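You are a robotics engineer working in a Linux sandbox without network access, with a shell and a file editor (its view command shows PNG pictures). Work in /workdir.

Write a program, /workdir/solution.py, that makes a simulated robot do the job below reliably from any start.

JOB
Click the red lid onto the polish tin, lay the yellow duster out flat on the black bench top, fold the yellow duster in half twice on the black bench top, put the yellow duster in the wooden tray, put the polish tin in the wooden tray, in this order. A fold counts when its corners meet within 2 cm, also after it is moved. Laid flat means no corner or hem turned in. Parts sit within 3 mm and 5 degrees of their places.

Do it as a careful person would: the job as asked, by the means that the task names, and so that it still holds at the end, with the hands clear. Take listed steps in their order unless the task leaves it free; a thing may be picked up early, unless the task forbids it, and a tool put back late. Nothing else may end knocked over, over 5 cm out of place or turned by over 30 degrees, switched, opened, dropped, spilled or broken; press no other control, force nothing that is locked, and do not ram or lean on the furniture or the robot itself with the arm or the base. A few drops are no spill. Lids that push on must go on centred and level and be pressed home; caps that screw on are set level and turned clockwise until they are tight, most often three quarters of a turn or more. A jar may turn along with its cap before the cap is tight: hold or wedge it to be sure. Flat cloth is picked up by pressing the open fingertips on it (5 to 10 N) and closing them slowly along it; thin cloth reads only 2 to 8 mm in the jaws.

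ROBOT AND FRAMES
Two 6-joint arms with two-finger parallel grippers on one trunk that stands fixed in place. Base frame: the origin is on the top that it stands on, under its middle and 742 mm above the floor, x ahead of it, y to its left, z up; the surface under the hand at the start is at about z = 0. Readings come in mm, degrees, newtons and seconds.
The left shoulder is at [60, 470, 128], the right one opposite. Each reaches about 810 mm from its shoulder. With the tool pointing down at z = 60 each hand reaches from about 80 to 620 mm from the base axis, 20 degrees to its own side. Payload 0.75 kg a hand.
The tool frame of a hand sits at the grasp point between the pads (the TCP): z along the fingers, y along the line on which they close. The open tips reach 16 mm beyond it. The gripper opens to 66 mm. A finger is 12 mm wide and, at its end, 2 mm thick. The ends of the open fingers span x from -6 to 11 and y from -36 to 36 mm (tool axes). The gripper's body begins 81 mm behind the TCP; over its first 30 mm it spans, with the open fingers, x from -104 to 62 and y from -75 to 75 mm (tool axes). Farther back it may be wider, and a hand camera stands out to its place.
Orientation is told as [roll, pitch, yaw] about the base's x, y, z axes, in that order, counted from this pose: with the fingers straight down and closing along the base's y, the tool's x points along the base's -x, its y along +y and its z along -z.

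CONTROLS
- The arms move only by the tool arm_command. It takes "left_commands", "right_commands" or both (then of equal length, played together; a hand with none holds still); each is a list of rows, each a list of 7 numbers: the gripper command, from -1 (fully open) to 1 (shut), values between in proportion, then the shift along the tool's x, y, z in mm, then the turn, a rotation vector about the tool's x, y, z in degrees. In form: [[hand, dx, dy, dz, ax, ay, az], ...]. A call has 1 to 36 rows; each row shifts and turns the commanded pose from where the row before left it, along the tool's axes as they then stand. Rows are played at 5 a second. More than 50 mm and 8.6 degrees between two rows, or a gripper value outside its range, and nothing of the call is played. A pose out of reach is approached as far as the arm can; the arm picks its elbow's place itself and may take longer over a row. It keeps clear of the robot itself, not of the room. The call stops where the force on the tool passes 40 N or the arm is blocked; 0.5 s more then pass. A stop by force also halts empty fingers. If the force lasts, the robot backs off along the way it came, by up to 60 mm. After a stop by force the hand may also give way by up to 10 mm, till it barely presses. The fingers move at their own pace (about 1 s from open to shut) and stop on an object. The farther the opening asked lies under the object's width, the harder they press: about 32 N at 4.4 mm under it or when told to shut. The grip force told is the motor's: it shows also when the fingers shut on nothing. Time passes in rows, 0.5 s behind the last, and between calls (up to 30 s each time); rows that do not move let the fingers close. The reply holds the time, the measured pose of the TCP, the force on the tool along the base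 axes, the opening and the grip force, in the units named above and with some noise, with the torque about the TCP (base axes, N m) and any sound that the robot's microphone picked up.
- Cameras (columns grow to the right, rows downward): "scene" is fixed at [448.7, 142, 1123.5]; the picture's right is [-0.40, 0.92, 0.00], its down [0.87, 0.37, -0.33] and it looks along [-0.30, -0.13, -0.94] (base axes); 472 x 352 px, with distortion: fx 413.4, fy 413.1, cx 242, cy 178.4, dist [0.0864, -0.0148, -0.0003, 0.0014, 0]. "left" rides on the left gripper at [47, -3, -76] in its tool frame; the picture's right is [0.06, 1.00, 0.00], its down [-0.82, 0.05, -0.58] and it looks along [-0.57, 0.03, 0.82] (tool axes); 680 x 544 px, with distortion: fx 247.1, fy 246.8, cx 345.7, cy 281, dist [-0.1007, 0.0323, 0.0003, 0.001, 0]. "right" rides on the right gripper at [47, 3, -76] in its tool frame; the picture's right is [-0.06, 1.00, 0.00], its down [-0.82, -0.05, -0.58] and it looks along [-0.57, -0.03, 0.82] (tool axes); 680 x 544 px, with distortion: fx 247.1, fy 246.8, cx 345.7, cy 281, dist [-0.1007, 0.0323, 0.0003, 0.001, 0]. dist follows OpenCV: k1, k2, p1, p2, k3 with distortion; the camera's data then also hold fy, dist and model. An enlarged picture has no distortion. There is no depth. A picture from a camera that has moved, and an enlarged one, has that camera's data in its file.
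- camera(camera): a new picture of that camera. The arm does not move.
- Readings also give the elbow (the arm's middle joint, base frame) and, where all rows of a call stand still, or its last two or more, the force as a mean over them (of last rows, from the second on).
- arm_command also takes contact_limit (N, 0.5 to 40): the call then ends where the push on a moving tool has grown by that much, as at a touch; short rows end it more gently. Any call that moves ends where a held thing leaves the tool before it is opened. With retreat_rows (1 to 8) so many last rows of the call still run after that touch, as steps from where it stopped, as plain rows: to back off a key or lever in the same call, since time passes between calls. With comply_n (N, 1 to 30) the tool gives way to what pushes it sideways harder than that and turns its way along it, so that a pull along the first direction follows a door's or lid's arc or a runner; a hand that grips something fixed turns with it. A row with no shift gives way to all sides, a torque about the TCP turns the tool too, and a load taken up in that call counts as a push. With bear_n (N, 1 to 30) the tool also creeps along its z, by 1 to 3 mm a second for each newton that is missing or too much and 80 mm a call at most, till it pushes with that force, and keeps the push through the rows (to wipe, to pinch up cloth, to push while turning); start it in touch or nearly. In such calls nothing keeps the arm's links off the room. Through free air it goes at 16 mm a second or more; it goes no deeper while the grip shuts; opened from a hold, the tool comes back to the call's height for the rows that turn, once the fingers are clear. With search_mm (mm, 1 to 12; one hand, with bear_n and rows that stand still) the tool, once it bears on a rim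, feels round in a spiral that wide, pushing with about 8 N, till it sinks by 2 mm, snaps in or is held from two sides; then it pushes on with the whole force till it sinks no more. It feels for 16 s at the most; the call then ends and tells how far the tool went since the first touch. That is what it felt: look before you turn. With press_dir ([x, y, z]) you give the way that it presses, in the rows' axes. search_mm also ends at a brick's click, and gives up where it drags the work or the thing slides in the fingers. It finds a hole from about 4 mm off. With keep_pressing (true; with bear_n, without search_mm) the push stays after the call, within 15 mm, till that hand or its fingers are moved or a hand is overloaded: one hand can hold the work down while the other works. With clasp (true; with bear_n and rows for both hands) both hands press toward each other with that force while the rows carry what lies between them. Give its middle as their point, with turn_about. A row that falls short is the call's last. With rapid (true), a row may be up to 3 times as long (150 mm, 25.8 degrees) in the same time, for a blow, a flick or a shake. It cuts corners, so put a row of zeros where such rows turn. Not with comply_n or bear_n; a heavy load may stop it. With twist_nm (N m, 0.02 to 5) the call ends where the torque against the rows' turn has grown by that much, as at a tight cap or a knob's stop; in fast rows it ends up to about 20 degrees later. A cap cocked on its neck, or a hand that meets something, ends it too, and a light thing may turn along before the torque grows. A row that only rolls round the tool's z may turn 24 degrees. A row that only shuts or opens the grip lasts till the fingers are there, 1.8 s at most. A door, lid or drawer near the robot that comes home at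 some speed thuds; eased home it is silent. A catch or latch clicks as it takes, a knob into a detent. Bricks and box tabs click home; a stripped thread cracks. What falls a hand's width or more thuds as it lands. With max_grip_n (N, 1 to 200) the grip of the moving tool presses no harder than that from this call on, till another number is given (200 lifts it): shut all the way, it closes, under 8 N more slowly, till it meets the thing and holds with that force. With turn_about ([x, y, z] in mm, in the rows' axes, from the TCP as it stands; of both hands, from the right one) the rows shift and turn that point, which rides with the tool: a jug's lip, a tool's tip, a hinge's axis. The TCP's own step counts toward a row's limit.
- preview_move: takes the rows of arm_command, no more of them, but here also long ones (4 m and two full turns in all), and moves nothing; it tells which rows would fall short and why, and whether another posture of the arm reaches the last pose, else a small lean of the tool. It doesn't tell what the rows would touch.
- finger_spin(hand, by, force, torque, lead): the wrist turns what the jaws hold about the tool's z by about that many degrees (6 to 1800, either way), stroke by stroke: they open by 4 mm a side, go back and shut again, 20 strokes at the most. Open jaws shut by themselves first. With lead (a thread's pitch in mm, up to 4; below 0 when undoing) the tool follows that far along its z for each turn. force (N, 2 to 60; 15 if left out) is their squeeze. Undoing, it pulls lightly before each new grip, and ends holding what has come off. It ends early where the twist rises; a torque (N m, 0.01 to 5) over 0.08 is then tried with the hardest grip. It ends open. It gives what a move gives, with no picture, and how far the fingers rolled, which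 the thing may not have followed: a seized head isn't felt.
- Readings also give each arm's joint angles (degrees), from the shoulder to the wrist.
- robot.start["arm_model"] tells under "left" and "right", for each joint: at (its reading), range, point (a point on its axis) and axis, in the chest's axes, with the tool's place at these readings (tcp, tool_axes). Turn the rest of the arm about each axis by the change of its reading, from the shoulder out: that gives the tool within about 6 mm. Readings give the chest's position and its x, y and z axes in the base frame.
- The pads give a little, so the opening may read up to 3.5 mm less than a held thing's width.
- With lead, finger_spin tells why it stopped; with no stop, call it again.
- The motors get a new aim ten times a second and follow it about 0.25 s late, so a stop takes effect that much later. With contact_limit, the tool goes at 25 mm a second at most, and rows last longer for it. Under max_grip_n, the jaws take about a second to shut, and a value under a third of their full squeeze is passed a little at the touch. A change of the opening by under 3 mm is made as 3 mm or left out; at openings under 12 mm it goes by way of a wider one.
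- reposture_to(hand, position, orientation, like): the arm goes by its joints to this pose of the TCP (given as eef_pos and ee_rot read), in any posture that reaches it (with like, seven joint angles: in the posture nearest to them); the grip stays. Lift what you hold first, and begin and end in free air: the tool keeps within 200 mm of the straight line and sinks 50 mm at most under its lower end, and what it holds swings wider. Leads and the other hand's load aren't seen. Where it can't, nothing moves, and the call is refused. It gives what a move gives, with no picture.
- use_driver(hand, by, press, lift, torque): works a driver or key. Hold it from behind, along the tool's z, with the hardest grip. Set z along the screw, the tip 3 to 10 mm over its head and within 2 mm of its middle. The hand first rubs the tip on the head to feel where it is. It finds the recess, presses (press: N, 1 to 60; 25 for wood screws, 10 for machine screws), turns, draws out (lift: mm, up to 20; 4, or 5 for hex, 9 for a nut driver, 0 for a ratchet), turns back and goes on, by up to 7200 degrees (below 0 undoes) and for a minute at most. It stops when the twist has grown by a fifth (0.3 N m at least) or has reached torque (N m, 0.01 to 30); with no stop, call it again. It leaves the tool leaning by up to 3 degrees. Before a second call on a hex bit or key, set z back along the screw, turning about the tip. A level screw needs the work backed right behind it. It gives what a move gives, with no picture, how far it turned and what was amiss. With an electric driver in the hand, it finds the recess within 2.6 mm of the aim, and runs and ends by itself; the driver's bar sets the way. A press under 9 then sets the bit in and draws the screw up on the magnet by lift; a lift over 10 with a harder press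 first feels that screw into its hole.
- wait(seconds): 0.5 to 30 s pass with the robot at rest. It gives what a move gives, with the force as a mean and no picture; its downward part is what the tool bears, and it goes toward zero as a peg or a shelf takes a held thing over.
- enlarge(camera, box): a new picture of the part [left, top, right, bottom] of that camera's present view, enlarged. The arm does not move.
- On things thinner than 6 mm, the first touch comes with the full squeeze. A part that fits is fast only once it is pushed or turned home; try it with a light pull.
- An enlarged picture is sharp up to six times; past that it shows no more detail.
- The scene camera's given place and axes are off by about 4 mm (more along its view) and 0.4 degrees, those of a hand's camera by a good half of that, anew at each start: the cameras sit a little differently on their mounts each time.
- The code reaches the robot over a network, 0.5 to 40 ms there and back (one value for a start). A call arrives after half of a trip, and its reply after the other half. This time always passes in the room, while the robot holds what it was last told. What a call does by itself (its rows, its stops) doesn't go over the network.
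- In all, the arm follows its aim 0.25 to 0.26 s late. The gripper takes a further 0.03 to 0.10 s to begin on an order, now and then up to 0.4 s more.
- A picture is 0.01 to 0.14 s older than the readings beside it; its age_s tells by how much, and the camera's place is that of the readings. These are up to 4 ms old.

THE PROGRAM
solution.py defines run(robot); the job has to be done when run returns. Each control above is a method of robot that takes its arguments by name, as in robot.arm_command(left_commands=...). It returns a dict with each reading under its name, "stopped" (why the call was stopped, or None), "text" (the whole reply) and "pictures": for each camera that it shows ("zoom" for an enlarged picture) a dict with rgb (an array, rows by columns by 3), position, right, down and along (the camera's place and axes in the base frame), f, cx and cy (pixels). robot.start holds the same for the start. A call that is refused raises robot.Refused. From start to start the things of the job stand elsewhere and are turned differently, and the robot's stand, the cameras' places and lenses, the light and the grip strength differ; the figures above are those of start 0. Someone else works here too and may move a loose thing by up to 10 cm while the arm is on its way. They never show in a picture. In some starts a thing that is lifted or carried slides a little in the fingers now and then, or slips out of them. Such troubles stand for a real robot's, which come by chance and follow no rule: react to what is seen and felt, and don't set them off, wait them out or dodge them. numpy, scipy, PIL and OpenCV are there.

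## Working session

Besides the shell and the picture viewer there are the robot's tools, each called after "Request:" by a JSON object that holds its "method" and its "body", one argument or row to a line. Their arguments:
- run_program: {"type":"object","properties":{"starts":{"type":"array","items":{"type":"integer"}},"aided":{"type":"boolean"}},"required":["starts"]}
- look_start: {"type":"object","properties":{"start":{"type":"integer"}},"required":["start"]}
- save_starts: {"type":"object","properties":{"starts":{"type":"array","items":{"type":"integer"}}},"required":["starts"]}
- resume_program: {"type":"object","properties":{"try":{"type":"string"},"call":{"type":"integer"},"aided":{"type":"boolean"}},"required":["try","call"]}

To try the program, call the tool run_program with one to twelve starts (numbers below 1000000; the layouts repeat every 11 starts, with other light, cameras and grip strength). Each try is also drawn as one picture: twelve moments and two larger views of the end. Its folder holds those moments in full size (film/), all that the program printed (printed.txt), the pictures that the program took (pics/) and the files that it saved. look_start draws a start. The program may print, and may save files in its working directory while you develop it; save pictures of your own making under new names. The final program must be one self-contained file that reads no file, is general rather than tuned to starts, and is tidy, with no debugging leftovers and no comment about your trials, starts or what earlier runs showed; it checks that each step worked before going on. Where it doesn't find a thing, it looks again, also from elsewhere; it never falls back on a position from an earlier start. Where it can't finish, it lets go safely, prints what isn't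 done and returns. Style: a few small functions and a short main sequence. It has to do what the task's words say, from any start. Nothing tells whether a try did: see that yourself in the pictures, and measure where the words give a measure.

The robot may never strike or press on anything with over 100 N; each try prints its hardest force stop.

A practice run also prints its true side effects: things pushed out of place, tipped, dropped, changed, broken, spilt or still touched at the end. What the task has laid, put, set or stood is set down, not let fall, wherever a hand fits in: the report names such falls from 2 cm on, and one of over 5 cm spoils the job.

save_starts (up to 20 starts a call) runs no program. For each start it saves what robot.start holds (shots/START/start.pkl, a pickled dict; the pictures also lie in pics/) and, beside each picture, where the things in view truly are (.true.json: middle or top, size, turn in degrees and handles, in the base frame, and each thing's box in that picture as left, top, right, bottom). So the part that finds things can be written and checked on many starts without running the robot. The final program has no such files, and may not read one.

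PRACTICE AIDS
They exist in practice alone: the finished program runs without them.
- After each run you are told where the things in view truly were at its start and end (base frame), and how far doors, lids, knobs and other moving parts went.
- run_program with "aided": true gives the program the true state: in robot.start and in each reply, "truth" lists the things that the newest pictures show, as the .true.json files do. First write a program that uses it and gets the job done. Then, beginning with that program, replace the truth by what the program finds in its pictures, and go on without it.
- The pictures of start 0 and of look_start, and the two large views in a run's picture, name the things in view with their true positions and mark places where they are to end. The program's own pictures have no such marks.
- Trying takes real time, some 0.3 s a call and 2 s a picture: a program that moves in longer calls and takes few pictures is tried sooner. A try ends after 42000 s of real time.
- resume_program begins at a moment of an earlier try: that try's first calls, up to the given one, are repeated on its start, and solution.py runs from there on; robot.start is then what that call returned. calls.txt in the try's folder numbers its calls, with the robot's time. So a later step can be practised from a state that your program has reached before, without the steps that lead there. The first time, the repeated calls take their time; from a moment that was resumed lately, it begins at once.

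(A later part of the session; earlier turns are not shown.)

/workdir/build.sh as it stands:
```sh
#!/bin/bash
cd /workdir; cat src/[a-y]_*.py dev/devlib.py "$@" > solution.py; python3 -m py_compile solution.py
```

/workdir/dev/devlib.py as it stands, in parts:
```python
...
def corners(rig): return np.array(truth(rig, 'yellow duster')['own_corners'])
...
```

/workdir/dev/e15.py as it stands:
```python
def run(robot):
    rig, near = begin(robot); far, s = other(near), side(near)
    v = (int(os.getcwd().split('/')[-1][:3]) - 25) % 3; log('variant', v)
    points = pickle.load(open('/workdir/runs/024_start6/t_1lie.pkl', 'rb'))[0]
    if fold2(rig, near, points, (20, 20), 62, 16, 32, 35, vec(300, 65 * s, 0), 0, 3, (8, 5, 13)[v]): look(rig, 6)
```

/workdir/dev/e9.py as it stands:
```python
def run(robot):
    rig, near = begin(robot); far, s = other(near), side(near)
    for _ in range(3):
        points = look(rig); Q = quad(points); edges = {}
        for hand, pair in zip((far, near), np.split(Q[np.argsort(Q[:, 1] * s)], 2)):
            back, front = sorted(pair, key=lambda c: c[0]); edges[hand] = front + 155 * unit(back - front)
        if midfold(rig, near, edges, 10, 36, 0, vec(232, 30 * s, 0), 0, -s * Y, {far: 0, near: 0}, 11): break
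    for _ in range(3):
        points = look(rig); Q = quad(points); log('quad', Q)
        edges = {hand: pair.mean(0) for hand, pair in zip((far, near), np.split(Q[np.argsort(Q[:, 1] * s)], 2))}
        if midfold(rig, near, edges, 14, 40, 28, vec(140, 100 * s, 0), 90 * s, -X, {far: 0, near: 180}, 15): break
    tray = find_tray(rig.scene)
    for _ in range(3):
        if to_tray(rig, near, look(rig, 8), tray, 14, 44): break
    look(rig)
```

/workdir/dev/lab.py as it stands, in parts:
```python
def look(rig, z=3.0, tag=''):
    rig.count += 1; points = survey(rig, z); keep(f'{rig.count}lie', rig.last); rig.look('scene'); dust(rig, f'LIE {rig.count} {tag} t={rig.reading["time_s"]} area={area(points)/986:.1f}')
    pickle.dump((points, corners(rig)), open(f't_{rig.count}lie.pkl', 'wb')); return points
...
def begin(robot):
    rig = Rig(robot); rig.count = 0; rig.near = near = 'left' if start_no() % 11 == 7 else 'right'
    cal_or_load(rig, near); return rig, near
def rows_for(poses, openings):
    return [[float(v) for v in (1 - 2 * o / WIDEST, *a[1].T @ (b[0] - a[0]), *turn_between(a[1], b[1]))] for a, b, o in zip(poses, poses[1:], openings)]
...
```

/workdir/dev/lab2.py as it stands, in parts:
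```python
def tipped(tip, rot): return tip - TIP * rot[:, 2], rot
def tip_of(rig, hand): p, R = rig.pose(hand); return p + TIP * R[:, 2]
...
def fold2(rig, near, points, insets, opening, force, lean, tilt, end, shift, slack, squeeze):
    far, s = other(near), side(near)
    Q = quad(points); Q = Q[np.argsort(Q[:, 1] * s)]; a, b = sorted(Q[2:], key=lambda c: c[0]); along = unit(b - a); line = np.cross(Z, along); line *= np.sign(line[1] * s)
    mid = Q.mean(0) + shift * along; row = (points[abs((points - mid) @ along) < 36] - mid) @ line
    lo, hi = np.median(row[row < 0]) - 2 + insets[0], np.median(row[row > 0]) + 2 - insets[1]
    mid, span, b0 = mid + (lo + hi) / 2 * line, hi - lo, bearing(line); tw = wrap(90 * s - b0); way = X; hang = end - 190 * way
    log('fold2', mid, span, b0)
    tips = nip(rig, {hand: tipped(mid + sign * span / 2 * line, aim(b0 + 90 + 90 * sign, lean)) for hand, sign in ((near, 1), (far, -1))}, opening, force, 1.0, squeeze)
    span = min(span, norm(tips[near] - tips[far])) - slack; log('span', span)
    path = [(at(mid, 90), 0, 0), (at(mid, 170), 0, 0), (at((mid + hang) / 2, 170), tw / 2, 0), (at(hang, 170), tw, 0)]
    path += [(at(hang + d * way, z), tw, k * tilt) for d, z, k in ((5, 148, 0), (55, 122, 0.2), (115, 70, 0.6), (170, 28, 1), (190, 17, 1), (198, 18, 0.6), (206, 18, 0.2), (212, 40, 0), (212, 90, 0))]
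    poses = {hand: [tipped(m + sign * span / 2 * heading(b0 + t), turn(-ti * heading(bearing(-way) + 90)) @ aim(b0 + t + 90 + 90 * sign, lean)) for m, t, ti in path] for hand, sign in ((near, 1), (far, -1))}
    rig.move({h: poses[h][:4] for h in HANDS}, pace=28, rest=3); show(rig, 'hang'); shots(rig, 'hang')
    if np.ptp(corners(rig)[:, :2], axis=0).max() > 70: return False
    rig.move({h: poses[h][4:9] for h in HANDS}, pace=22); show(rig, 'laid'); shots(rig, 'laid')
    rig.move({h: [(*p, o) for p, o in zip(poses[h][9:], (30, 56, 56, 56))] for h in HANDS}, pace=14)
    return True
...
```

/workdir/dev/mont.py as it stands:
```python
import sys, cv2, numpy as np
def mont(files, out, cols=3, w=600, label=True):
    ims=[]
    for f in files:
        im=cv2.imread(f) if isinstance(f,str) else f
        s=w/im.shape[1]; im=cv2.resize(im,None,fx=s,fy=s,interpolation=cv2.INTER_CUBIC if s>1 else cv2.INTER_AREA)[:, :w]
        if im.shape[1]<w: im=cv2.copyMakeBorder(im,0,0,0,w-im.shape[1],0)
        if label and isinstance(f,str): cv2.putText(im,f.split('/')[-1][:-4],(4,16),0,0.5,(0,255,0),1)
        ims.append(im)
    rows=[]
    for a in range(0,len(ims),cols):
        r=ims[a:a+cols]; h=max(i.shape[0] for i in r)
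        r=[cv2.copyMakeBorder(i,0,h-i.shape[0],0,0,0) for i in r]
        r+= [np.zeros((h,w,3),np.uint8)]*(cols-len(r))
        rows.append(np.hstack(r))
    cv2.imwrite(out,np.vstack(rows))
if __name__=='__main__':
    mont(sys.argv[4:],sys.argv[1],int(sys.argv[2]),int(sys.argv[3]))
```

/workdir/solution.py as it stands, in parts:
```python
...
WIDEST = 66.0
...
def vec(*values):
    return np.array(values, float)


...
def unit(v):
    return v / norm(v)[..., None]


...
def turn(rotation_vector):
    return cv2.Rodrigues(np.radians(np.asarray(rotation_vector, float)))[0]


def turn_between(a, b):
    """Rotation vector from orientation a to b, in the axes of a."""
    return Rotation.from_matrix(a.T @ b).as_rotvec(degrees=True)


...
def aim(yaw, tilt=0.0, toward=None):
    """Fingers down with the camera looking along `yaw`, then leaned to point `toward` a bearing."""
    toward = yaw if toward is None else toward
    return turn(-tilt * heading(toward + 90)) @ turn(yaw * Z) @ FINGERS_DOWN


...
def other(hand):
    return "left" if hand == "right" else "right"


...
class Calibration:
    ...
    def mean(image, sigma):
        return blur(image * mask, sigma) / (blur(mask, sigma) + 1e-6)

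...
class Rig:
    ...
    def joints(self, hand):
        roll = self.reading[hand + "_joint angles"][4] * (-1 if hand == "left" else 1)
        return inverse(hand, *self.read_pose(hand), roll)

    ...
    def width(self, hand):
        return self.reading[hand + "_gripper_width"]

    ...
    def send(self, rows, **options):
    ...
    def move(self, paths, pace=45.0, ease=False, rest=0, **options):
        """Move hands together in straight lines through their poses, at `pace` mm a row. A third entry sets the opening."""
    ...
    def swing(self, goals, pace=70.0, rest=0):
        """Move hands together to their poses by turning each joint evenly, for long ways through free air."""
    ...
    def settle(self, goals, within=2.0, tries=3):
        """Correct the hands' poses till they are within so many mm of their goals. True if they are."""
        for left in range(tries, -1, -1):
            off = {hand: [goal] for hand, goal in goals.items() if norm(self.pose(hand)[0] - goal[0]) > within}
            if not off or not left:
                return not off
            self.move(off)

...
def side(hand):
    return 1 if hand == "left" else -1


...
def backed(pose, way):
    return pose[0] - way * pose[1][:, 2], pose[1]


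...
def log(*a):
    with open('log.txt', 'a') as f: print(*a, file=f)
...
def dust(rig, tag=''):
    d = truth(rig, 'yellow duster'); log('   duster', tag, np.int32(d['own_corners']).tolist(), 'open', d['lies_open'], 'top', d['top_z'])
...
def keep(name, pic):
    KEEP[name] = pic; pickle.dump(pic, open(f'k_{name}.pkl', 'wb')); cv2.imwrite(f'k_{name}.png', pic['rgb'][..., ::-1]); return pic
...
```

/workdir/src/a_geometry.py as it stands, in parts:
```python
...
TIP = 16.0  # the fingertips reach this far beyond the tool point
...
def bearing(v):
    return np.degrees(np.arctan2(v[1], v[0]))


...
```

```bash
cd /workdir && cat > dev/lab3.py <<'E'
def nip(rig, poses, opening, force, slant=0, squeeze=200):
    rig.swing({hand: (*backed(pose, 90), opening) for hand, pose in poses.items()})
    rig.move({hand: [backed(pose, 40), (pose[0] + 16 * Z, pose[1])] for hand, pose in poses.items()}, pace=20, ease=True)
    rig.settle({hand: (pose[0] + 15 * Z, pose[1]) for hand, pose in poses.items()}, 2.0)
    rig.move({hand: [(pose[0] + 4 * Z, pose[1])] for hand, pose in poses.items()}, pace=8)
    a = {hand: rig.pose(hand)[0] - pose[0] for hand, pose in poses.items()}
    down = turn(slant * Y) @ -np.mean([pose[1][2] for pose in poses.values()], 0)
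    rig.send({hand: [[1 - 2 * o / WIDEST] + [0] * 6 for o in [opening] * 7] for hand in poses}, bear_n=force, press_dir=[float(v) for v in down], keep_pressing=True)
    for hand, pose in poses.items():
        p, R = rig.pose(hand); log('   pressed', hand, a[hand], '->', p - pose[0], 'roll', round(R[2, 1] * opening, 2), 'T', round(unit(np.cross(R[:, 1], Z)) @ rig.reading[hand + '_torque'], 2), rig.reading[hand + '_ft_force'])
    rig.send({hand: [[1] + [0] * 6] for hand in poses}, bear_n=force, press_dir=[float(v) for v in down], max_grip_n=squeeze)
    for hand, pose in poses.items():
        log('   pinched', hand, rig.pose(hand)[0] - pose[0], 'turn', turn_between(pose[1], rig.pose(hand)[1]), 'w', rig.width(hand), rig.reading[hand + '_grip_force'], rig.reading[hand + '_ft_force'], rig.reading['stopped'], rig.reading['time_s'])
    keep(f'{rig.count}shut', rig.look(list(poses)[0])); dust(rig, 'shut'); tips = {hand: tip_of(rig, hand) for hand in poses}
    rig.send({hand: [[1, *(float(v) for v in -down * force / 3), 0, 0, 0]] * 3 + [[1, *(float(v) for v in pose[1][2] * 8), 0, 0, 0]] * 2 for hand, pose in poses.items()})
    for hand in poses: rig.command[hand], rig.opening[hand] = rig.joints(hand), 0
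    log('   lifted', [rig.width(hand) for hand in poses], [tip_of(rig, h) - tips[h] for h in poses])
    return tips
E
python3 - <<'E'
s = open('/workdir/dev/lab2.py').read()
s = s.replace("opening, force, 1.0, squeeze)", "opening, force, 28, squeeze)")
open('/workdir/dev/lab2.py', 'w').write(s)
open('/workdir/dev/e15.py', 'w').write('''def run(robot):
    rig, near = begin(robot); far, s = other(near), side(near)
    v = (int(os.getcwd().split('/')[-1][:3]) - 27) % 3; log('variant', v)
    points = pickle.load(open('/workdir/runs/024_start6/t_1lie.pkl', 'rb'))[0]
    if fold2(rig, near, points, (21, 30), 64, 15, 30, 35, vec(300, 65 * s, 0), 0, 3, (8, 5, 13)[v]): look(rig, 6)
''')
E
./build.sh dev/lab.py dev/lab2.py dev/lab3.py dev/e15.py; python3 - <<'E'
import sys; sys.path.insert(0,'/workdir')
from solution import *
R = aim(93, 30); d = turn(28*Y) @ -R[2]; print(R @ d, R[:,2])
E
```

```text
[ 0.  -0.5 -0.9] [-0.   0.5 -0.9]
```

Request:
{"method": "resume_program", "body": {
  "try": "016_start6",
  "call": 266,
  "aided": true
}}

```text
start 6: the program ran to its end; ended at 357 s after 25 calls; force stops 0; side effects: none; picture: runs/027_start6/film.png
truly, at the start (base frame, mm): polish tin middle [251.0, -212.0, 18.0], turned 168.0 degrees; polish tin lid middle [300.0, -333.0, 7.0], turned -88.0 degrees; yellow duster middle [-196.0, -110.0, 25.0], its own corners [[-164.0, -148.0, 1.0], [-145.0, -19.0, 2.0], [-147.0, -116.0, 59.0], [-212.0, -218.0, 7.0]], 18% lying open; black bench top top [90.0, -100.0, 0.0], turned 90.0 degrees; wooden tray top [73.0, 220.0, 6.0], turned 91.0 degrees
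truly, at the end (base frame, mm): polish tin middle [303.0, -550.0, 18.0], turned 94.0 degrees; polish tin lid middle [303.0, -550.0, 33.0], turned -140.0 degrees; yellow duster middle [238.0, -68.0, 10.0], its own corners [[136.0, -122.0, 4.0], [150.0, -131.0, 2.0], [185.0, -141.0, 1.0], [175.0, -144.0, 1.0]], 27% lying open; black bench top top [90.0, -100.0, 0.0], turned 90.0 degrees; wooden tray top [73.0, 220.0, 6.0], turned 91.0 degrees; wooden tray middle [73.0, 220.0, 14.0], turned 91.0 degrees
```

```bash
cd /workdir && cut -c1-220 runs/027_start6/log.txt
```

```text
variant 0
fold2 [227.3 -89.    0. ] 108.72097730119182 -86.98619420505153
   pressed right [1.3 0.9 6.7] -> [2.1 2.5 6.3] roll -0.48 T 0.38 [-0.2, -2.2, 19.4]
   pressed left [-0.8 -0.9  9.1] -> [-0.1 -1.9  7.2] roll 0.5 T -0.43 [1.0, -1.0, 16.1]
   pinched right [3.1 3.2 6.2] turn [ 1.  -2.3 -0. ] w 21.1 5.7 [-2.9, -1.7, 21.8] None 340.8
   pinched left [-3.2 -3.5  7.2] turn [-0.6 -4.3  0.5] w 12.9 6.2 [-1.1, -1.6, 18.3] None 340.8
   duster shut [[91, -175, 4], [97, -180, 4], [368, -152, 15], [363, -152, 11]] open 0.42 top 25.0
   lifted [5.0, 3.4] [array([-4.9, -6.1,  8. ]), array([ 0.8, 10.6, -0.1])]
span 98.04781695495276
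hang t=346.6 real=143 left p=[110.9  -6.4 178.1] z=[0.0, -0.49, -0.87] F=[1.7, -7.6, 0.9] w=3.3 q=[-81.9   5.5  97.7  -6.2  47.7  10.2] 
hang t=346.6 real=143 right p=[ 112.7 -122.8  184.3] z=[0.02, 0.5, -0.87] F=[2.8, 5.5, 0.5] w=4.3 q=[ 77.1 -18.8 122.7  10.   47.2 -13.1] 
   duster hang [[101, -132, 6], [102, -143, 25], [137, -152, 53], [130, -146, 45]] open 0.09 top 187.0
laid t=350.2 real=191 left p=[309.6  -7.2  29. ] z=[-0.5, -0.5, -0.7] F=[-7.5, 6.5, 1.5] w=3.3 q=[-46.6  42.6  75.  -50.5  69.3  54.5] 
laid t=350.2 real=191 right p=[ 305.1 -122.6   27. ] z=[-0.5, 0.51, -0.7] F=[-5.2, -3.4, 2.4] w=4.5 q=[ 33.9  28.4 102.1  52.5  68.8 -69.4] 
   duster laid [[137, -122, 3], [151, -131, 2], [186, -141, 1], [176, -144, 1]] open 0.26 top 34.0
   duster LIE 1  t=357.1 area=26.9 [[136, -122, 4], [150, -131, 2], [185, -141, 1], [175, -144, 1]] open 0.27 top 28.0
```

```bash
cd /workdir && cat > dev/lab3.py <<'E'
def nip(rig, poses, opening, force, slant=0, squeeze=200):
    rig.swing({hand: (*backed(pose, 90), opening) for hand, pose in poses.items()})
    rig.move({hand: [backed(pose, 40), (pose[0] + 16 * Z, pose[1])] for hand, pose in poses.items()}, pace=20, ease=True)
    rig.settle({hand: (pose[0] + 15 * Z, pose[1]) for hand, pose in poses.items()}, 2.0)
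    rig.move({hand: [(pose[0] + 4 * Z, pose[1])] for hand, pose in poses.items()}, pace=8)
    a = {hand: rig.pose(hand)[0] - pose[0] for hand, pose in poses.items()}
    down = turn(slant * Y) @ -np.mean([pose[1][2] for pose in poses.values()], 0); push = dict(bear_n=force, press_dir=[float(v) for v in down])
    rig.send({hand: [[1 - 2 * o / WIDEST] + [0] * 6 for o in [opening] * 6] for hand in poses}, keep_pressing=True, **push)
    for i in range(4):
        rows, worst = {}, 0
        for hand, pose in poses.items():
            p, R = rig.pose(hand); axis = unit(np.cross(R[:, 1], Z)); roll = np.degrees(R[2, 1]); T = axis @ rig.reading[hand + '_torque']
            log('   pressed', hand, a[hand], '->', p - pose[0], 'roll', round(roll, 2), 'T', round(T, 2), rig.reading[hand + '_ft_force'])
            off = roll - T; worst = max(worst, abs(off)); b = tipped(p + TIP * R[:, 2], turn(-off * axis) @ R)
            rows[hand] = rows_for([(p, R), b, b], [opening] * 2)
        if worst < 0.25 or i == 3: break
        rig.send(rows, keep_pressing=True, **push)
    rig.send({hand: [[1] + [0] * 6] for hand in poses}, max_grip_n=squeeze, **push)
    for hand, pose in poses.items():
        log('   pinched', hand, rig.pose(hand)[0] - pose[0], 'turn', turn_between(pose[1], rig.pose(hand)[1]), 'w', rig.width(hand), rig.reading[hand + '_grip_force'], rig.reading[hand + '_ft_force'], rig.reading['stopped'], rig.reading['time_s'])
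    keep(f'{rig.count}shut', rig.look(list(poses)[0])); dust(rig, 'shut'); tips = {hand: tip_of(rig, hand) for hand in poses}
    rig.send({hand: [[1, *(float(v) for v in -down * force / 3), 0, 0, 0]] * 3 + [[1, *(float(v) for v in pose[1][2] * 8), 0, 0, 0]] * 2 for hand, pose in poses.items()})
    for hand in poses: rig.command[hand], rig.opening[hand] = rig.joints(hand), 0
    log('   lifted', [rig.width(hand) for hand in poses], [tip_of(rig, h) - tips[h] for h in poses])
    return tips
E
cat > dev/e15.py <<'E'
def run(robot):
    rig, near = begin(robot); far, s = other(near), side(near)
    v = (int(os.getcwd().split('/')[-1][:3]) - 28) % 3; log('variant', v)
    points = pickle.load(open('/workdir/runs/024_start6/t_1lie.pkl', 'rb'))[0]
    opening, force, squeeze = ((64, 12, 15), (54, 12, 200), (64, 8, 10))[v]
    if fold2(rig, near, points, (21, 30), opening, force, 30, 35, vec(300, 65 * s, 0), 0, 3, squeeze): look(rig, 6)
E
./build.sh dev/lab.py dev/lab2.py dev/lab3.py dev/e15.py
```

```text
(no output)
```

Request:
{"method": "resume_program", "body": {
  "try": "016_start6",
  "call": 266,
  "aided": true
}}

```text
start 6: the program ran to its end; ended at 348 s after 18 calls; force stops 0; side effects: po cloth is still touched; picture: runs/028_start6/film.png
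truly, at the start (base frame, mm): polish tin middle [251.0, -212.0, 18.0], turned 168.0 degrees; polish tin lid middle [300.0, -333.0, 7.0], turned -88.0 degrees; yellow duster middle [-196.0, -110.0, 25.0], its own corners [[-164.0, -148.0, 1.0], [-145.0, -19.0, 2.0], [-147.0, -116.0, 59.0], [-212.0, -218.0, 7.0]], 18% lying open; black bench top top [90.0, -100.0, 0.0], turned 90.0 degrees; wooden tray top [73.0, 220.0, 6.0], turned 91.0 degrees
truly, at the end (base frame, mm): polish tin middle [303.0, -550.0, 18.0], turned 94.0 degrees; polish tin lid middle [303.0, -550.0, 33.0], turned -140.0 degrees; yellow duster middle [113.0, -52.0, 88.0], its own corners [[118.0, -92.0, 1.0], [95.0, -140.0, 25.0], [150.0, -143.0, 43.0], [155.0, -32.0, 8.0]], 13% lying open; black bench top top [90.0, -100.0, 0.0], turned 90.0 degrees; wooden tray top [73.0, 220.0, 6.0], turned 91.0 degrees; wooden tray middle [73.0, 220.0, 14.0], turned 91.0 degrees
```

```bash
cd /workdir && cut -c1-220 runs/028_start6/log.txt
```

```text
variant 0
fold2 [227.3 -89.    0. ] 108.72097730119182 -86.98619420505153
   pressed right [1.8 1.5 6.7] -> [1.8 2.1 6.4] roll -0.43 T 0.28 [0.0, -1.6, 15.5]
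   pressed left [-0.3 -1.   8.8] -> [ 0.3 -1.9  7.3] roll 0.38 T -0.42 [1.0, -1.5, 14.0]
   pressed right [1.8 1.5 6.7] -> [1.8 1.9 6.4] roll 0.0 T -0.32 [-3.5, -1.0, 13.3]
   pressed left [-0.3 -1.   8.8] -> [ 0.3 -1.6  7.2] roll 0.12 T -0.06 [0.0, -3.1, 11.4]
   pressed right [1.8 1.5 6.7] -> [2.2 2.3 6.4] roll -0.17 T -0.11 [-0.6, -0.8, 16.1]
   pressed left [-0.3 -1.   8.8] -> [ 0.5 -1.6  7.1] roll -0.14 T 0.32 [-1.6, 1.0, 13.5]
   pressed right [1.8 1.5 6.7] -> [2.2 2.2 6.3] roll -0.17 T -0.15 [-1.4, -1.5, 15.7]
   pressed left [-0.3 -1.   8.8] -> [ 0.9 -1.5  7.1] roll 0.03 T -0.13 [-0.4, -2.6, 15.3]
   pinched right [6.2 2.1 6.6] turn [ 1.1 -1.8  0.4] w 12.2 13.6 [0.1, -0.6, 15.1] None 341.9
   pinched left [ 3.1 -0.7  7.3] turn [-0.6 -3.3 -0.1] w 11.2 11.8 [-0.3, -1.6, 14.4] None 341.9
   duster shut [[91, -168, 5], [104, -175, 4], [368, -151, 18], [363, -152, 11]] open 0.43 top 27.0
   lifted [11.2, 2.9] [array([-7.8, -3.9,  8.5]), array([-3.7,  6.4,  0.2])]
span 101.90399551494436
hang t=347.4 real=201 left p=[110.4  -3.2 180.7] z=[0.01, -0.49, -0.87] F=[2.7, -8.0, 1.4] w=2.9 q=[-82.    4.7  98.3  -6.   47.7  10.6] 
hang t=347.4 real=201 right p=[ 111.3 -125.   184.5] z=[0.01, 0.5, -0.87] F=[2.5, 4.3, 2.6] w=11.2 q=[ 77.3 -19.4 123.3  10.1  47.  -13.3] 
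   duster hang [[118, -92, 1], [95, -140, 25], [150, -143, 43], [155, -32, 8]] open 0.13 top 182.0
```

```bash
cd /workdir && python3 - <<'E'
s = open('dev/lab3.py').read()
s = s.replace("""    for hand, pose in poses.items():
        log('   pinched'""", """    for _ in range(3):
        log('   widths', [rig.width(hand) for hand in poses]); rig.send({hand: [[1] + [0] * 6] * 2 for hand in poses})
    for hand, pose in poses.items():
        log('   pinched'""").replace("range(4):\n        rows, worst", "range(2):\n        rows, worst").replace("i == 3", "i == 1").replace("off = roll - T;", "off = roll - 0.25 * T;")
open('dev/lab3.py', 'w').write(s)
E
cat > dev/e15.py <<'E'
def run(robot):
    rig, near = begin(robot); far, s = other(near), side(near)
    v = (int(os.getcwd().split('/')[-1][:3]) - 29) % 3; log('variant', v)
    points = pickle.load(open('/workdir/runs/024_start6/t_1lie.pkl', 'rb'))[0]
    opening, force, squeeze = ((64, 22, 200), (44, 22, 200), (54, 22, 200))[v]
    if fold2(rig, near, points, (21, 28), opening, force, 30, 35, vec(300, 65 * s, 0), 0, 3, squeeze): look(rig, 6)
E
./build.sh dev/lab.py dev/lab2.py dev/lab3.py dev/e15.py
```

```text
(no output)
```

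Request:
{"method": "resume_program", "body": {
  "try": "016_start6",
  "call": 266,
  "aided": true
}}

```text
start 6: the program ran to its end; ended at 358 s after 29 calls; force stops 0; side effects: none; picture: runs/029_start6/film.png
truly, at the start (base frame, mm): polish tin middle [251.0, -212.0, 18.0], turned 168.0 degrees; polish tin lid middle [300.0, -333.0, 7.0], turned -88.0 degrees; yellow duster middle [-196.0, -110.0, 25.0], its own corners [[-164.0, -148.0, 1.0], [-145.0, -19.0, 2.0], [-147.0, -116.0, 59.0], [-212.0, -218.0, 7.0]], 18% lying open; black bench top top [90.0, -100.0, 0.0], turned 90.0 degrees; wooden tray top [73.0, 220.0, 6.0], turned 91.0 degrees
truly, at the end (base frame, mm): polish tin middle [303.0, -550.0, 18.0], turned 94.0 degrees; polish tin lid middle [303.0, -550.0, 33.0], turned -140.0 degrees; yellow duster middle [237.0, -69.0, 8.0], its own corners [[138.0, -130.0, 3.0], [155.0, -136.0, 2.0], [211.0, -159.0, 1.0], [202.0, -146.0, 2.0]], 28% lying open; black bench top top [90.0, -100.0, 0.0], turned 90.0 degrees; wooden tray top [73.0, 220.0, 6.0], turned 91.0 degrees; wooden tray middle [73.0, 220.0, 14.0], turned 91.0 degrees
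```

Request:
{"method": "resume_program", "body": {
  "try": "016_start6",
  "call": 266,
  "aided": true
}}

```text
start 6: the program ran to its end; ended at 356 s after 29 calls; force stops 0; side effects: none; picture: runs/030_start6/film.png
truly, at the start (base frame, mm): polish tin middle [251.0, -212.0, 18.0], turned 168.0 degrees; polish tin lid middle [300.0, -333.0, 7.0], turned -88.0 degrees; yellow duster middle [-196.0, -110.0, 25.0], its own corners [[-164.0, -148.0, 1.0], [-145.0, -19.0, 2.0], [-147.0, -116.0, 59.0], [-212.0, -218.0, 7.0]], 18% lying open; black bench top top [90.0, -100.0, 0.0], turned 90.0 degrees; wooden tray top [73.0, 220.0, 6.0], turned 91.0 degrees
truly, at the end (base frame, mm): polish tin middle [303.0, -550.0, 18.0], turned 94.0 degrees; polish tin lid middle [303.0, -550.0, 33.0], turned -140.0 degrees; yellow duster middle [231.0, -73.0, 5.0], its own corners [[144.0, -137.0, 8.0], [160.0, -151.0, 4.0], [184.0, -167.0, 1.0], [147.0, -134.0, 1.0]], 28% lying open; black bench top top [90.0, -100.0, 0.0], turned 90.0 degrees; wooden tray top [73.0, 220.0, 6.0], turned 91.0 degrees; wooden tray middle [73.0, 220.0, 14.0], turned 91.0 degrees
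```

```bash
cd /workdir && cut -c1-220 runs/029_start6/log.txt runs/030_start6/log.txt
```

```text
variant 0
fold2 [227.3 -90.    0. ] 110.72097730119182 -86.98619420505153
   pressed right [1.3 2.4 6.4] -> [3.2 4.5 6. ] roll -0.63 T 0.7 [-2.2, -4.2, 27.9]
   pressed left [1.3 0.1 9.1] -> [ 1.6 -0.6  7.1] roll 0.53 T -0.64 [-0.3, -0.5, 20.9]
   pressed right [1.3 2.4 6.4] -> [3.3 4.3 6.1] roll -0.46 T 0.17 [-4.7, -1.8, 23.9]
   pressed left [1.3 0.1 9.1] -> [ 1.7 -0.6  7. ] roll 0.26 T -0.39 [0.7, -2.5, 22.1]
   widths [11.7, 7.0]
   widths [11.7, 7.0]
   widths [11.7, 7.0]
   pinched right [7.6 4.6 5.8] turn [ 1.2 -3.9  0.1] w 11.7 18.9 [-2.0, -1.9, 33.0] None 342.7
   pinched left [-1.8 -3.3  6.7] turn [-0.6 -5.9  0.6] w 7.0 11.9 [-2.3, -2.8, 25.8] None 342.7
   duster shut [[94, -176, 5], [110, -185, 3], [368, -149, 15], [364, -149, 10]] open 0.41 top 25.0
   lifted [4.3, 3.0] [array([-10.4,  -7.3,   6.3]), array([-0.2,  7. , -0. ])]
span 98.52467651465943
hang t=347.8 real=174 left p=[111.6  -2.4 175.2] z=[-0.0, -0.47, -0.89] F=[0.8, -5.0, 0.1] w=2.9 q=[-81.6   5.7  97.7  -6.7  49.1  10.9] 
hang t=347.8 real=174 right p=[ 115.  -124.9  181.8] z=[0.01, 0.49, -0.87] F=[2.4, 5.2, 1.6] w=4.3 q=[ 76.3 -18.8 123.1  11.1  47.2 -14.5] 
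   duster hang [[101, -133, 7], [103, -146, 27], [150, -151, 52], [142, -142, 42]] open 0.09 top 182.0
laid t=351.2 real=202 left p=[306.4  -7.7  28.2] z=[-0.5, -0.5, -0.7] F=[-7.5, 7.0, 0.9] w=3.0 q=[-46.9  42.5  75.3 -50.5  69.2  54.5] 
laid t=351.2 real=202 right p=[ 305.5 -122.5   26.8] z=[-0.5, 0.5, -0.71] F=[-6.8, -3.6, 1.8] w=4.6 q=[ 34.2  28.4 101.7  51.7  68.9 -69.1] 
   duster laid [[138, -130, 4], [155, -136, 3], [212, -159, 1], [203, -146, 2]] open 0.27 top 34.0
   duster LIE 1  t=358.1 area=27.0 [[138, -130, 3], [155, -136, 2], [211, -159, 1], [202, -146, 2]] open 0.28 top 29.0
variant 1
fold2 [227.3 -90.    0. ] 110.72097730119182 -86.98619420505153
   pressed right [0.5 2.1 6.7] -> [2.1 4.3 6.2] roll -0.79 T 0.5 [-3.0, -3.7, 27.0]
   pressed left [-0.6  0.1  8.7] -> [-0.2 -1.   7.1] roll 0.85 T -0.56 [-0.2, -0.3, 20.6]
   pressed right [0.5 2.1 6.7] -> [2.1 4.  6.2] roll -0.46 T -0.06 [-5.0, 1.3, 24.0]
   pressed left [-0.6  0.1  8.7] -> [-0.1 -0.9  6.9] roll 0.27 T -0.27 [-0.5, 1.9, 22.1]
   widths [9.3, 4.8]
   widths [9.3, 4.8]
   widths [9.3, 4.8]
   pinched right [5.9 3.4 6.2] turn [ 1.  -3.4  0.1] w 9.3 19.0 [-3.6, -4.8, 33.5] None 340.8
   pinched left [-2.4 -3.2  7. ] turn [-0.4 -5.5  0.7] w 4.8 12.0 [-0.5, -2.4, 25.8] None 340.8
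   duster shut [[95, -184, 3], [100, -188, 4], [372, -157, 15], [368, -156, 9]] open 0.44 top 19.0
   lifted [3.4, 3.8] [array([-8.8, -5.8,  6.6]), array([-2.1,  6.9, -0.3])]
span 99.88753686383927
hang t=345.9 real=164 left p=[111.4  -2.9 175.9] z=[-0.0, -0.47, -0.88] F=[2.1, -7.1, 1.2] w=3.8 q=[-81.6   5.6  97.7  -6.7  49.   10.7] 
hang t=345.9 real=164 right p=[ 114.6 -126.1  181.5] z=[0.01, 0.49, -0.87] F=[2.1, 4.4, 1.8] w=3.4 q=[ 76.4 -19.  123.3  10.7  47.4 -14.2] 
   duster hang [[89, -139, 15], [90, -157, 35], [140, -162, 51], [124, -133, 15]] open 0.09 top 184.0
laid t=349.3 real=195 left p=[307.7  -8.1  28.6] z=[-0.51, -0.5, -0.7] F=[-7.3, 6.5, 0.4] w=3.8 q=[-46.7  42.7  75.1 -50.9  69.3  54.8] 
laid t=349.3 real=195 right p=[ 305.3 -122.6   27. ] z=[-0.5, 0.5, -0.71] F=[-5.7, -4.0, 1.5] w=3.3 q=[ 34.1  28.4 101.8  51.7  68.9 -69.1] 
   duster laid [[146, -138, 6], [161, -151, 3], [186, -167, 1], [148, -134, 1]] open 0.26 top 28.0
   duster LIE 1  t=356.2 area=26.5 [[144, -137, 8], [160, -151, 4], [184, -167, 1], [147, -134, 1]] open 0.28 top 30.0
```

```bash
cd /workdir && python3 - <<'E'
s = open('dev/lab3.py').read()
s = s.replace("""    for _ in range(3):
        log('   widths', [rig.width(hand) for hand in poses]); rig.send({hand: [[1] + [0] * 6] * 2 for hand in poses})
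""", """    for f in (12, 6, 3):
        log('   widths', [(rig.width(hand), rig.reading[hand + '_grip_force'], rig.reading[hand + '_ft_force'][2], tip_of(rig, hand)[2].round(1)) for hand in poses]); rig.send({hand: [[1] + [0] * 6] * 4 for hand in poses}, **{**push, 'bear_n': f})
""").replace("max_grip_n=squeeze, ", "").replace("-down * force / 3", "-down * 2")
open('dev/lab3.py', 'w').write(s)
E
sed -i 's/ - 29) % 3/ - 31) % 3/; s/((64, 22, 200), (44, 22, 200), (54, 22, 200))/((56, 22, 200), (44, 22, 200), (64, 22, 200))/; s/(21, 28)/(21, 25)/' dev/e15.py
./build.sh dev/lab.py dev/lab2.py dev/lab3.py dev/e15.py; head -30 runs/029_start6/calls.txt | cut -c1-200
```

```text
1 1.1 s arm_command
2 1.1 s camera
3 2.9 s arm_command
4 2.9 s enlarge
5 2.9 s enlarge
6 2.9 s enlarge
7 4.6 s arm_command
8 4.6 s camera
9 6.3 s arm_command
10 6.3 s camera
11 8.1 s arm_command
12 8.1 s camera
13 10.0 s arm_command
14 10.0 s camera
15 11.7 s arm_command
16 11.7 s camera
17 13.6 s arm_command
18 13.6 s camera
19 15.4 s arm_command
20 15.4 s camera
21 17.3 s arm_command
22 17.3 s camera
23 18.8 s arm_command
24 21.7 s arm_command
25 21.8 s camera
26 23.7 s arm_command
27 23.7 s camera
28 25.6 s arm_command
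29 25.6 s camera
30 27.3 s arm_command
```

Request:
{"method": "resume_program", "body": {
  "try": "016_start6",
  "call": 266,
  "aided": true
}}

```text
start 6: the program ran to its end; ended at 348 s after 19 calls; force stops 0; side effects: po cloth is still touched; picture: runs/031_start6/film.png
truly, at the start (base frame, mm): polish tin middle [251.0, -212.0, 18.0], turned 168.0 degrees; polish tin lid middle [300.0, -333.0, 7.0], turned -88.0 degrees; yellow duster middle [-196.0, -110.0, 25.0], its own corners [[-164.0, -148.0, 1.0], [-145.0, -19.0, 2.0], [-147.0, -116.0, 59.0], [-212.0, -218.0, 7.0]], 18% lying open; black bench top top [90.0, -100.0, 0.0], turned 90.0 degrees; wooden tray top [73.0, 220.0, 6.0], turned 91.0 degrees
truly, at the end (base frame, mm): polish tin middle [303.0, -550.0, 18.0], turned 94.0 degrees; polish tin lid middle [303.0, -550.0, 33.0], turned -140.0 degrees; yellow duster middle [115.0, -53.0, 92.0], its own corners [[129.0, -82.0, 1.0], [95.0, -139.0, 26.0], [148.0, -140.0, 43.0], [170.0, -56.0, 10.0]], 13% lying open; black bench top top [90.0, -100.0, 0.0], turned 90.0 degrees; wooden tray top [73.0, 220.0, 6.0], turned 91.0 degrees; wooden tray middle [73.0, 220.0, 14.0], turned 91.0 degrees
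```

```bash
cd /workdir && cut -c1-220 runs/031_start6/log.txt
```

```text
variant 0
fold2 [227.4 -91.5   0. ] 113.72097730119182 -86.98619420505153
   pressed right [2.  2.  6.7] -> [3.8 3.8 6.2] roll -0.86 T 0.79 [-2.3, -4.5, 27.2]
   pressed left [-0.7 -1.   8.9] -> [ 0.3 -1.9  7. ] roll 0.36 T -0.5 [-1.2, -0.6, 20.9]
   pressed right [2.  2.  6.7] -> [3.9 3.6 6.1] roll -0.37 T 0.06 [-6.7, -2.0, 24.6]
   pressed left [-0.7 -1.   8.9] -> [ 0.4 -1.9  7. ] roll 0.35 T -0.39 [-0.3, -2.6, 21.2]
   widths [(12.0, 19.3, 27.2, np.float64(6.8)), (3.1, 19.7, 24.0, np.float64(7.7))]
   widths [(11.7, 18.8, 17.7, np.float64(6.7)), (3.1, 20.2, 18.3, np.float64(8.0))]
   widths [(11.5, 18.4, 9.3, np.float64(6.7)), (3.0, 20.0, 12.2, np.float64(7.9))]
   pinched right [6.2 2.5 6.6] turn [ 0.5 -1.   0.8] w 11.4 17.9 [0.2, 3.7, 6.5] None 342.9
   pinched left [ 0.4 -1.3  7.3] turn [-0.3 -2.6  0.2] w 3.0 19.8 [-0.7, -1.4, 7.2] None 342.9
   duster shut [[92, -175, 5], [99, -181, 5], [367, -152, 15], [362, -151, 11]] open 0.42 top 23.0
   lifted [10.9, 2.9] [array([-7.6, -1.1, 10.3]), array([-1.7,  4.3,  2.2])]
span 106.57578765067224
hang t=348.0 real=183 left p=[112.2  -1.8 182. ] z=[0.01, -0.49, -0.87] F=[1.9, -8.8, 0.5] w=2.9 q=[-81.8   4.6  98.2  -5.9  48.1  10.2] 
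hang t=348.0 real=183 right p=[ 113.4 -128.6  184.7] z=[0.01, 0.5, -0.87] F=[2.1, 5.6, 1.4] w=10.9 q=[ 76.6 -20.  123.7  10.6  47.4 -13.9] 
   duster hang [[129, -82, 1], [95, -139, 26], [148, -140, 43], [170, -56, 10]] open 0.13 top 183.0
```

```bash
cd /workdir/runs/019_start6 && ls k_*png && python3 ../../dev/mont.py ../../v/a.png 3 620 k_2shut.png k_2up.png k_3lie.png k_4shut.png k_4up.png ../031_start6/k_0hangright.png
```

```text
k_1lie.png
k_2shut.png
k_2up.png
k_3lie.png
k_4shut.png
k_4up.png
k_5lie.png
k_6lie.png
```

View /workdir/v/a.png

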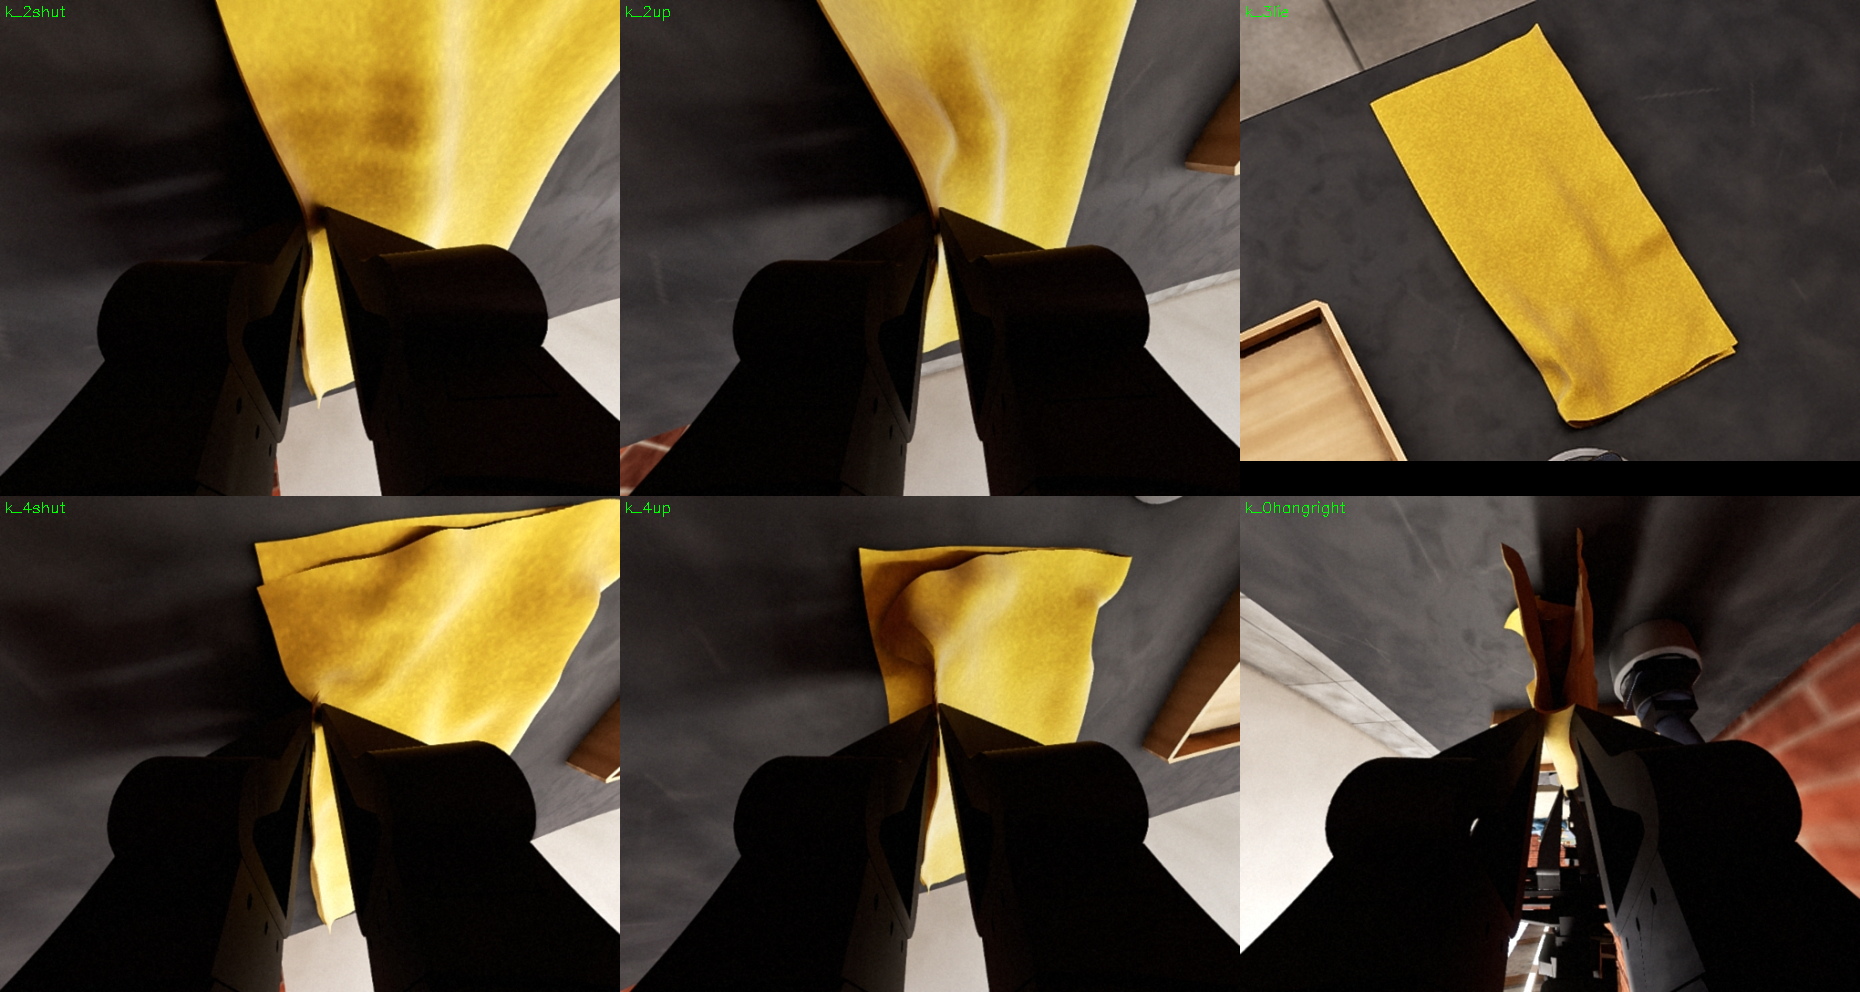

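```bash
cd /workdir && cat > dev/e17.py <<'E'
def lower_tip(spot, inward, yaw, lean, opening):
    """pose whose outer fingertip is at the spot"""
    rot = aim(yaw, lean, bearing(inward)); up = np.cos(np.radians(lean)) * inward + np.sin(np.radians(lean)) * Z
    return spot + (opening / 2 + 2) * up - TIP * rot[:, 2], rot
def scoop(rig, hand, edge, inward, yaw, lean, opening, force, way):
    pose = lower_tip(edge - 14 * inward, inward, yaw, lean, opening)
    rig.swing({hand: (pose[0] + 50 * Z, pose[1], opening)}); rig.move({hand: [(pose[0] + 8 * Z, pose[1])]}, pace=20, ease=True); rig.move({hand: [(pose[0] + 1 * Z, pose[1])]}, pace=6)
    path = [(pose[0] + d * inward, pose[1]) for d in [0] * 4 + list(np.arange(0, way + 15, 6.0))]
    rig.send({hand: rows_for(path, [opening] * len(path))}, bear_n=force, press_dir=[float(v) for v in -pose[1][2]]); rig.command[hand] = rig.joints(hand)
    log('scoop', lean, force, 'moved', rig.pose(hand)[0] - pose[0], rig.reading[hand + '_ft_force'], rig.reading['stopped'], rig.reading['time_s']); rig.count += 1
    keep(f'{rig.count}in', rig.look(hand)); dust(rig, 'in')
    p, R = rig.pose(hand); up = np.cos(np.radians(lean)) * inward + np.sin(np.radians(lean)) * Z
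    rig.move({hand: [(p - k * opening / 2 * up + 4 * Z, R, opening * (1 - k)) for k in (0.3, 0.6, 0.9, 1)]}, rest=1); low = p - opening / 2 * up
    rig.move({hand: [(low + 50 * Z + 10 * inward, R)]}, pace=15); keep(f'{rig.count}up', rig.look(hand)); dust(rig, f'up w={rig.width(hand)}')
    rig.move({hand: [(low + 6 * Z, R), (low + 10 * Z - 4 * inward, R, 16), (low + 10 * Z - 45 * inward, R)]}, pace=15)
def run(robot):
    rig, near = begin(robot); far, s = other(near), side(near)
    for x, lean, pin in ((230, 45, 0), (290, 45, 1), (170, 30, 1), (230, 52, 1)):
        rig.look('scene'); C = corners(rig); y = np.interp(x, [C[1][0], C[2][0]], [C[1][1], C[2][1]])
        if pin == 1 and not getattr(rig, 'pinned', 0):
            pose = tipped(vec(230, y + 105, 3), aim(-90)); rig.swing({far: (*backed(pose, 50), 50)}); rig.move({far: [backed(pose, 2)]}, pace=15, ease=True); rig.pinned = 1
            rig.send({far: [[1 - 100 / 66] + [0] * 6] * 4}, bear_n=6, keep_pressing=True)
        scoop(rig, near, vec(x, y, 0), Y, 0, lean, 36, 4, 30)
    rig.command[far] = rig.joints(far); rig.move({far: [backed(rig.pose(far), 60)]}); look(rig)
E
./build.sh dev/lab.py dev/lab2.py dev/e17.py
```

```text
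(no output)
```

Request:
{"method": "resume_program", "body": {
  "try": "016_start6",
  "call": 266,
  "aided": true
}}

```text
start 6: the program ran to its end; ended at 382 s after 50 calls; force stops 0; side effects: none; picture: runs/032_start6/film.png
truly, at the start (base frame, mm): polish tin middle [251.0, -212.0, 18.0], turned 168.0 degrees; polish tin lid middle [300.0, -333.0, 7.0], turned -88.0 degrees; yellow duster middle [-196.0, -110.0, 25.0], its own corners [[-164.0, -148.0, 1.0], [-145.0, -19.0, 2.0], [-147.0, -116.0, 59.0], [-212.0, -218.0, 7.0]], 18% lying open; black bench top top [90.0, -100.0, 0.0], turned 90.0 degrees; wooden tray top [73.0, 220.0, 6.0], turned 91.0 degrees
truly, at the end (base frame, mm): polish tin middle [303.0, -550.0, 18.0], turned 94.0 degrees; polish tin lid middle [303.0, -550.0, 33.0], turned -140.0 degrees; yellow duster middle [228.0, -91.0, 4.0], its own corners [[69.0, -162.0, 8.0], [124.0, -175.0, 1.0], [381.0, -157.0, 12.0], [380.0, -155.0, 8.0]], 48% lying open; black bench top top [90.0, -100.0, 0.0], turned 90.0 degrees; wooden tray top [73.0, 220.0, 6.0], turned 91.0 degrees; wooden tray middle [73.0, 220.0, 14.0], turned 91.0 degrees
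```

```bash
cd /workdir/runs/032_start6 && cut -c1-220 log.txt; python3 ../../dev/mont.py ../../v/a.png 4 480 k_?in.png k_?up.png k_?lie.png
```

```text
scoop 45 4 moved [ 0.9 36.5  1.4] [-2.5, -4.2, 4.3] None 333.5
   duster in [[71, -173, 3], [77, -178, 3], [380, -161, 12], [374, -158, 8]] open 0.47 top 24.0
   duster up w=1.9 [[74, -173, 4], [94, -188, 3], [372, -160, 13], [365, -159, 11]] open 0.46 top 63.0
scoop 45 4 moved [-0.9 38.1  1.4] [-3.8, -4.4, 2.7] None 350.2
   duster in [[73, -172, 5], [95, -189, 1], [371, -161, 10], [368, -158, 7]] open 0.47 top 33.0
   duster up w=1.9 [[72, -172, 6], [95, -189, 1], [369, -157, 33], [368, -158, 9]] open 0.47 top 48.0
scoop 30 4 moved [ 4.  35.   0.9] [-1.3, -5.4, 1.5] None 361.5
   duster in [[70, -172, 4], [97, -187, 1], [370, -162, 11], [369, -159, 7]] open 0.47 top 34.0
   duster up w=2.2 [[67, -170, 9], [135, -181, 4], [372, -162, 11], [371, -159, 7]] open 0.47 top 71.0
scoop 52 4 moved [ 8.5 21.3 -0.3] [-8.8, -35.8, 11.3] None 372.2
   duster in [[69, -165, 7], [124, -177, 1], [378, -159, 12], [377, -157, 9]] open 0.48 top 22.0
   duster up w=0.0 [[69, -162, 8], [124, -175, 1], [381, -157, 12], [380, -155, 8]] open 0.48 top 21.0
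   duster LIE 5  t=382.2 area=48.3 [[69, -162, 8], [124, -175, 1], [381, -157, 12], [380, -155, 8]] open 0.48 top 21.0
```

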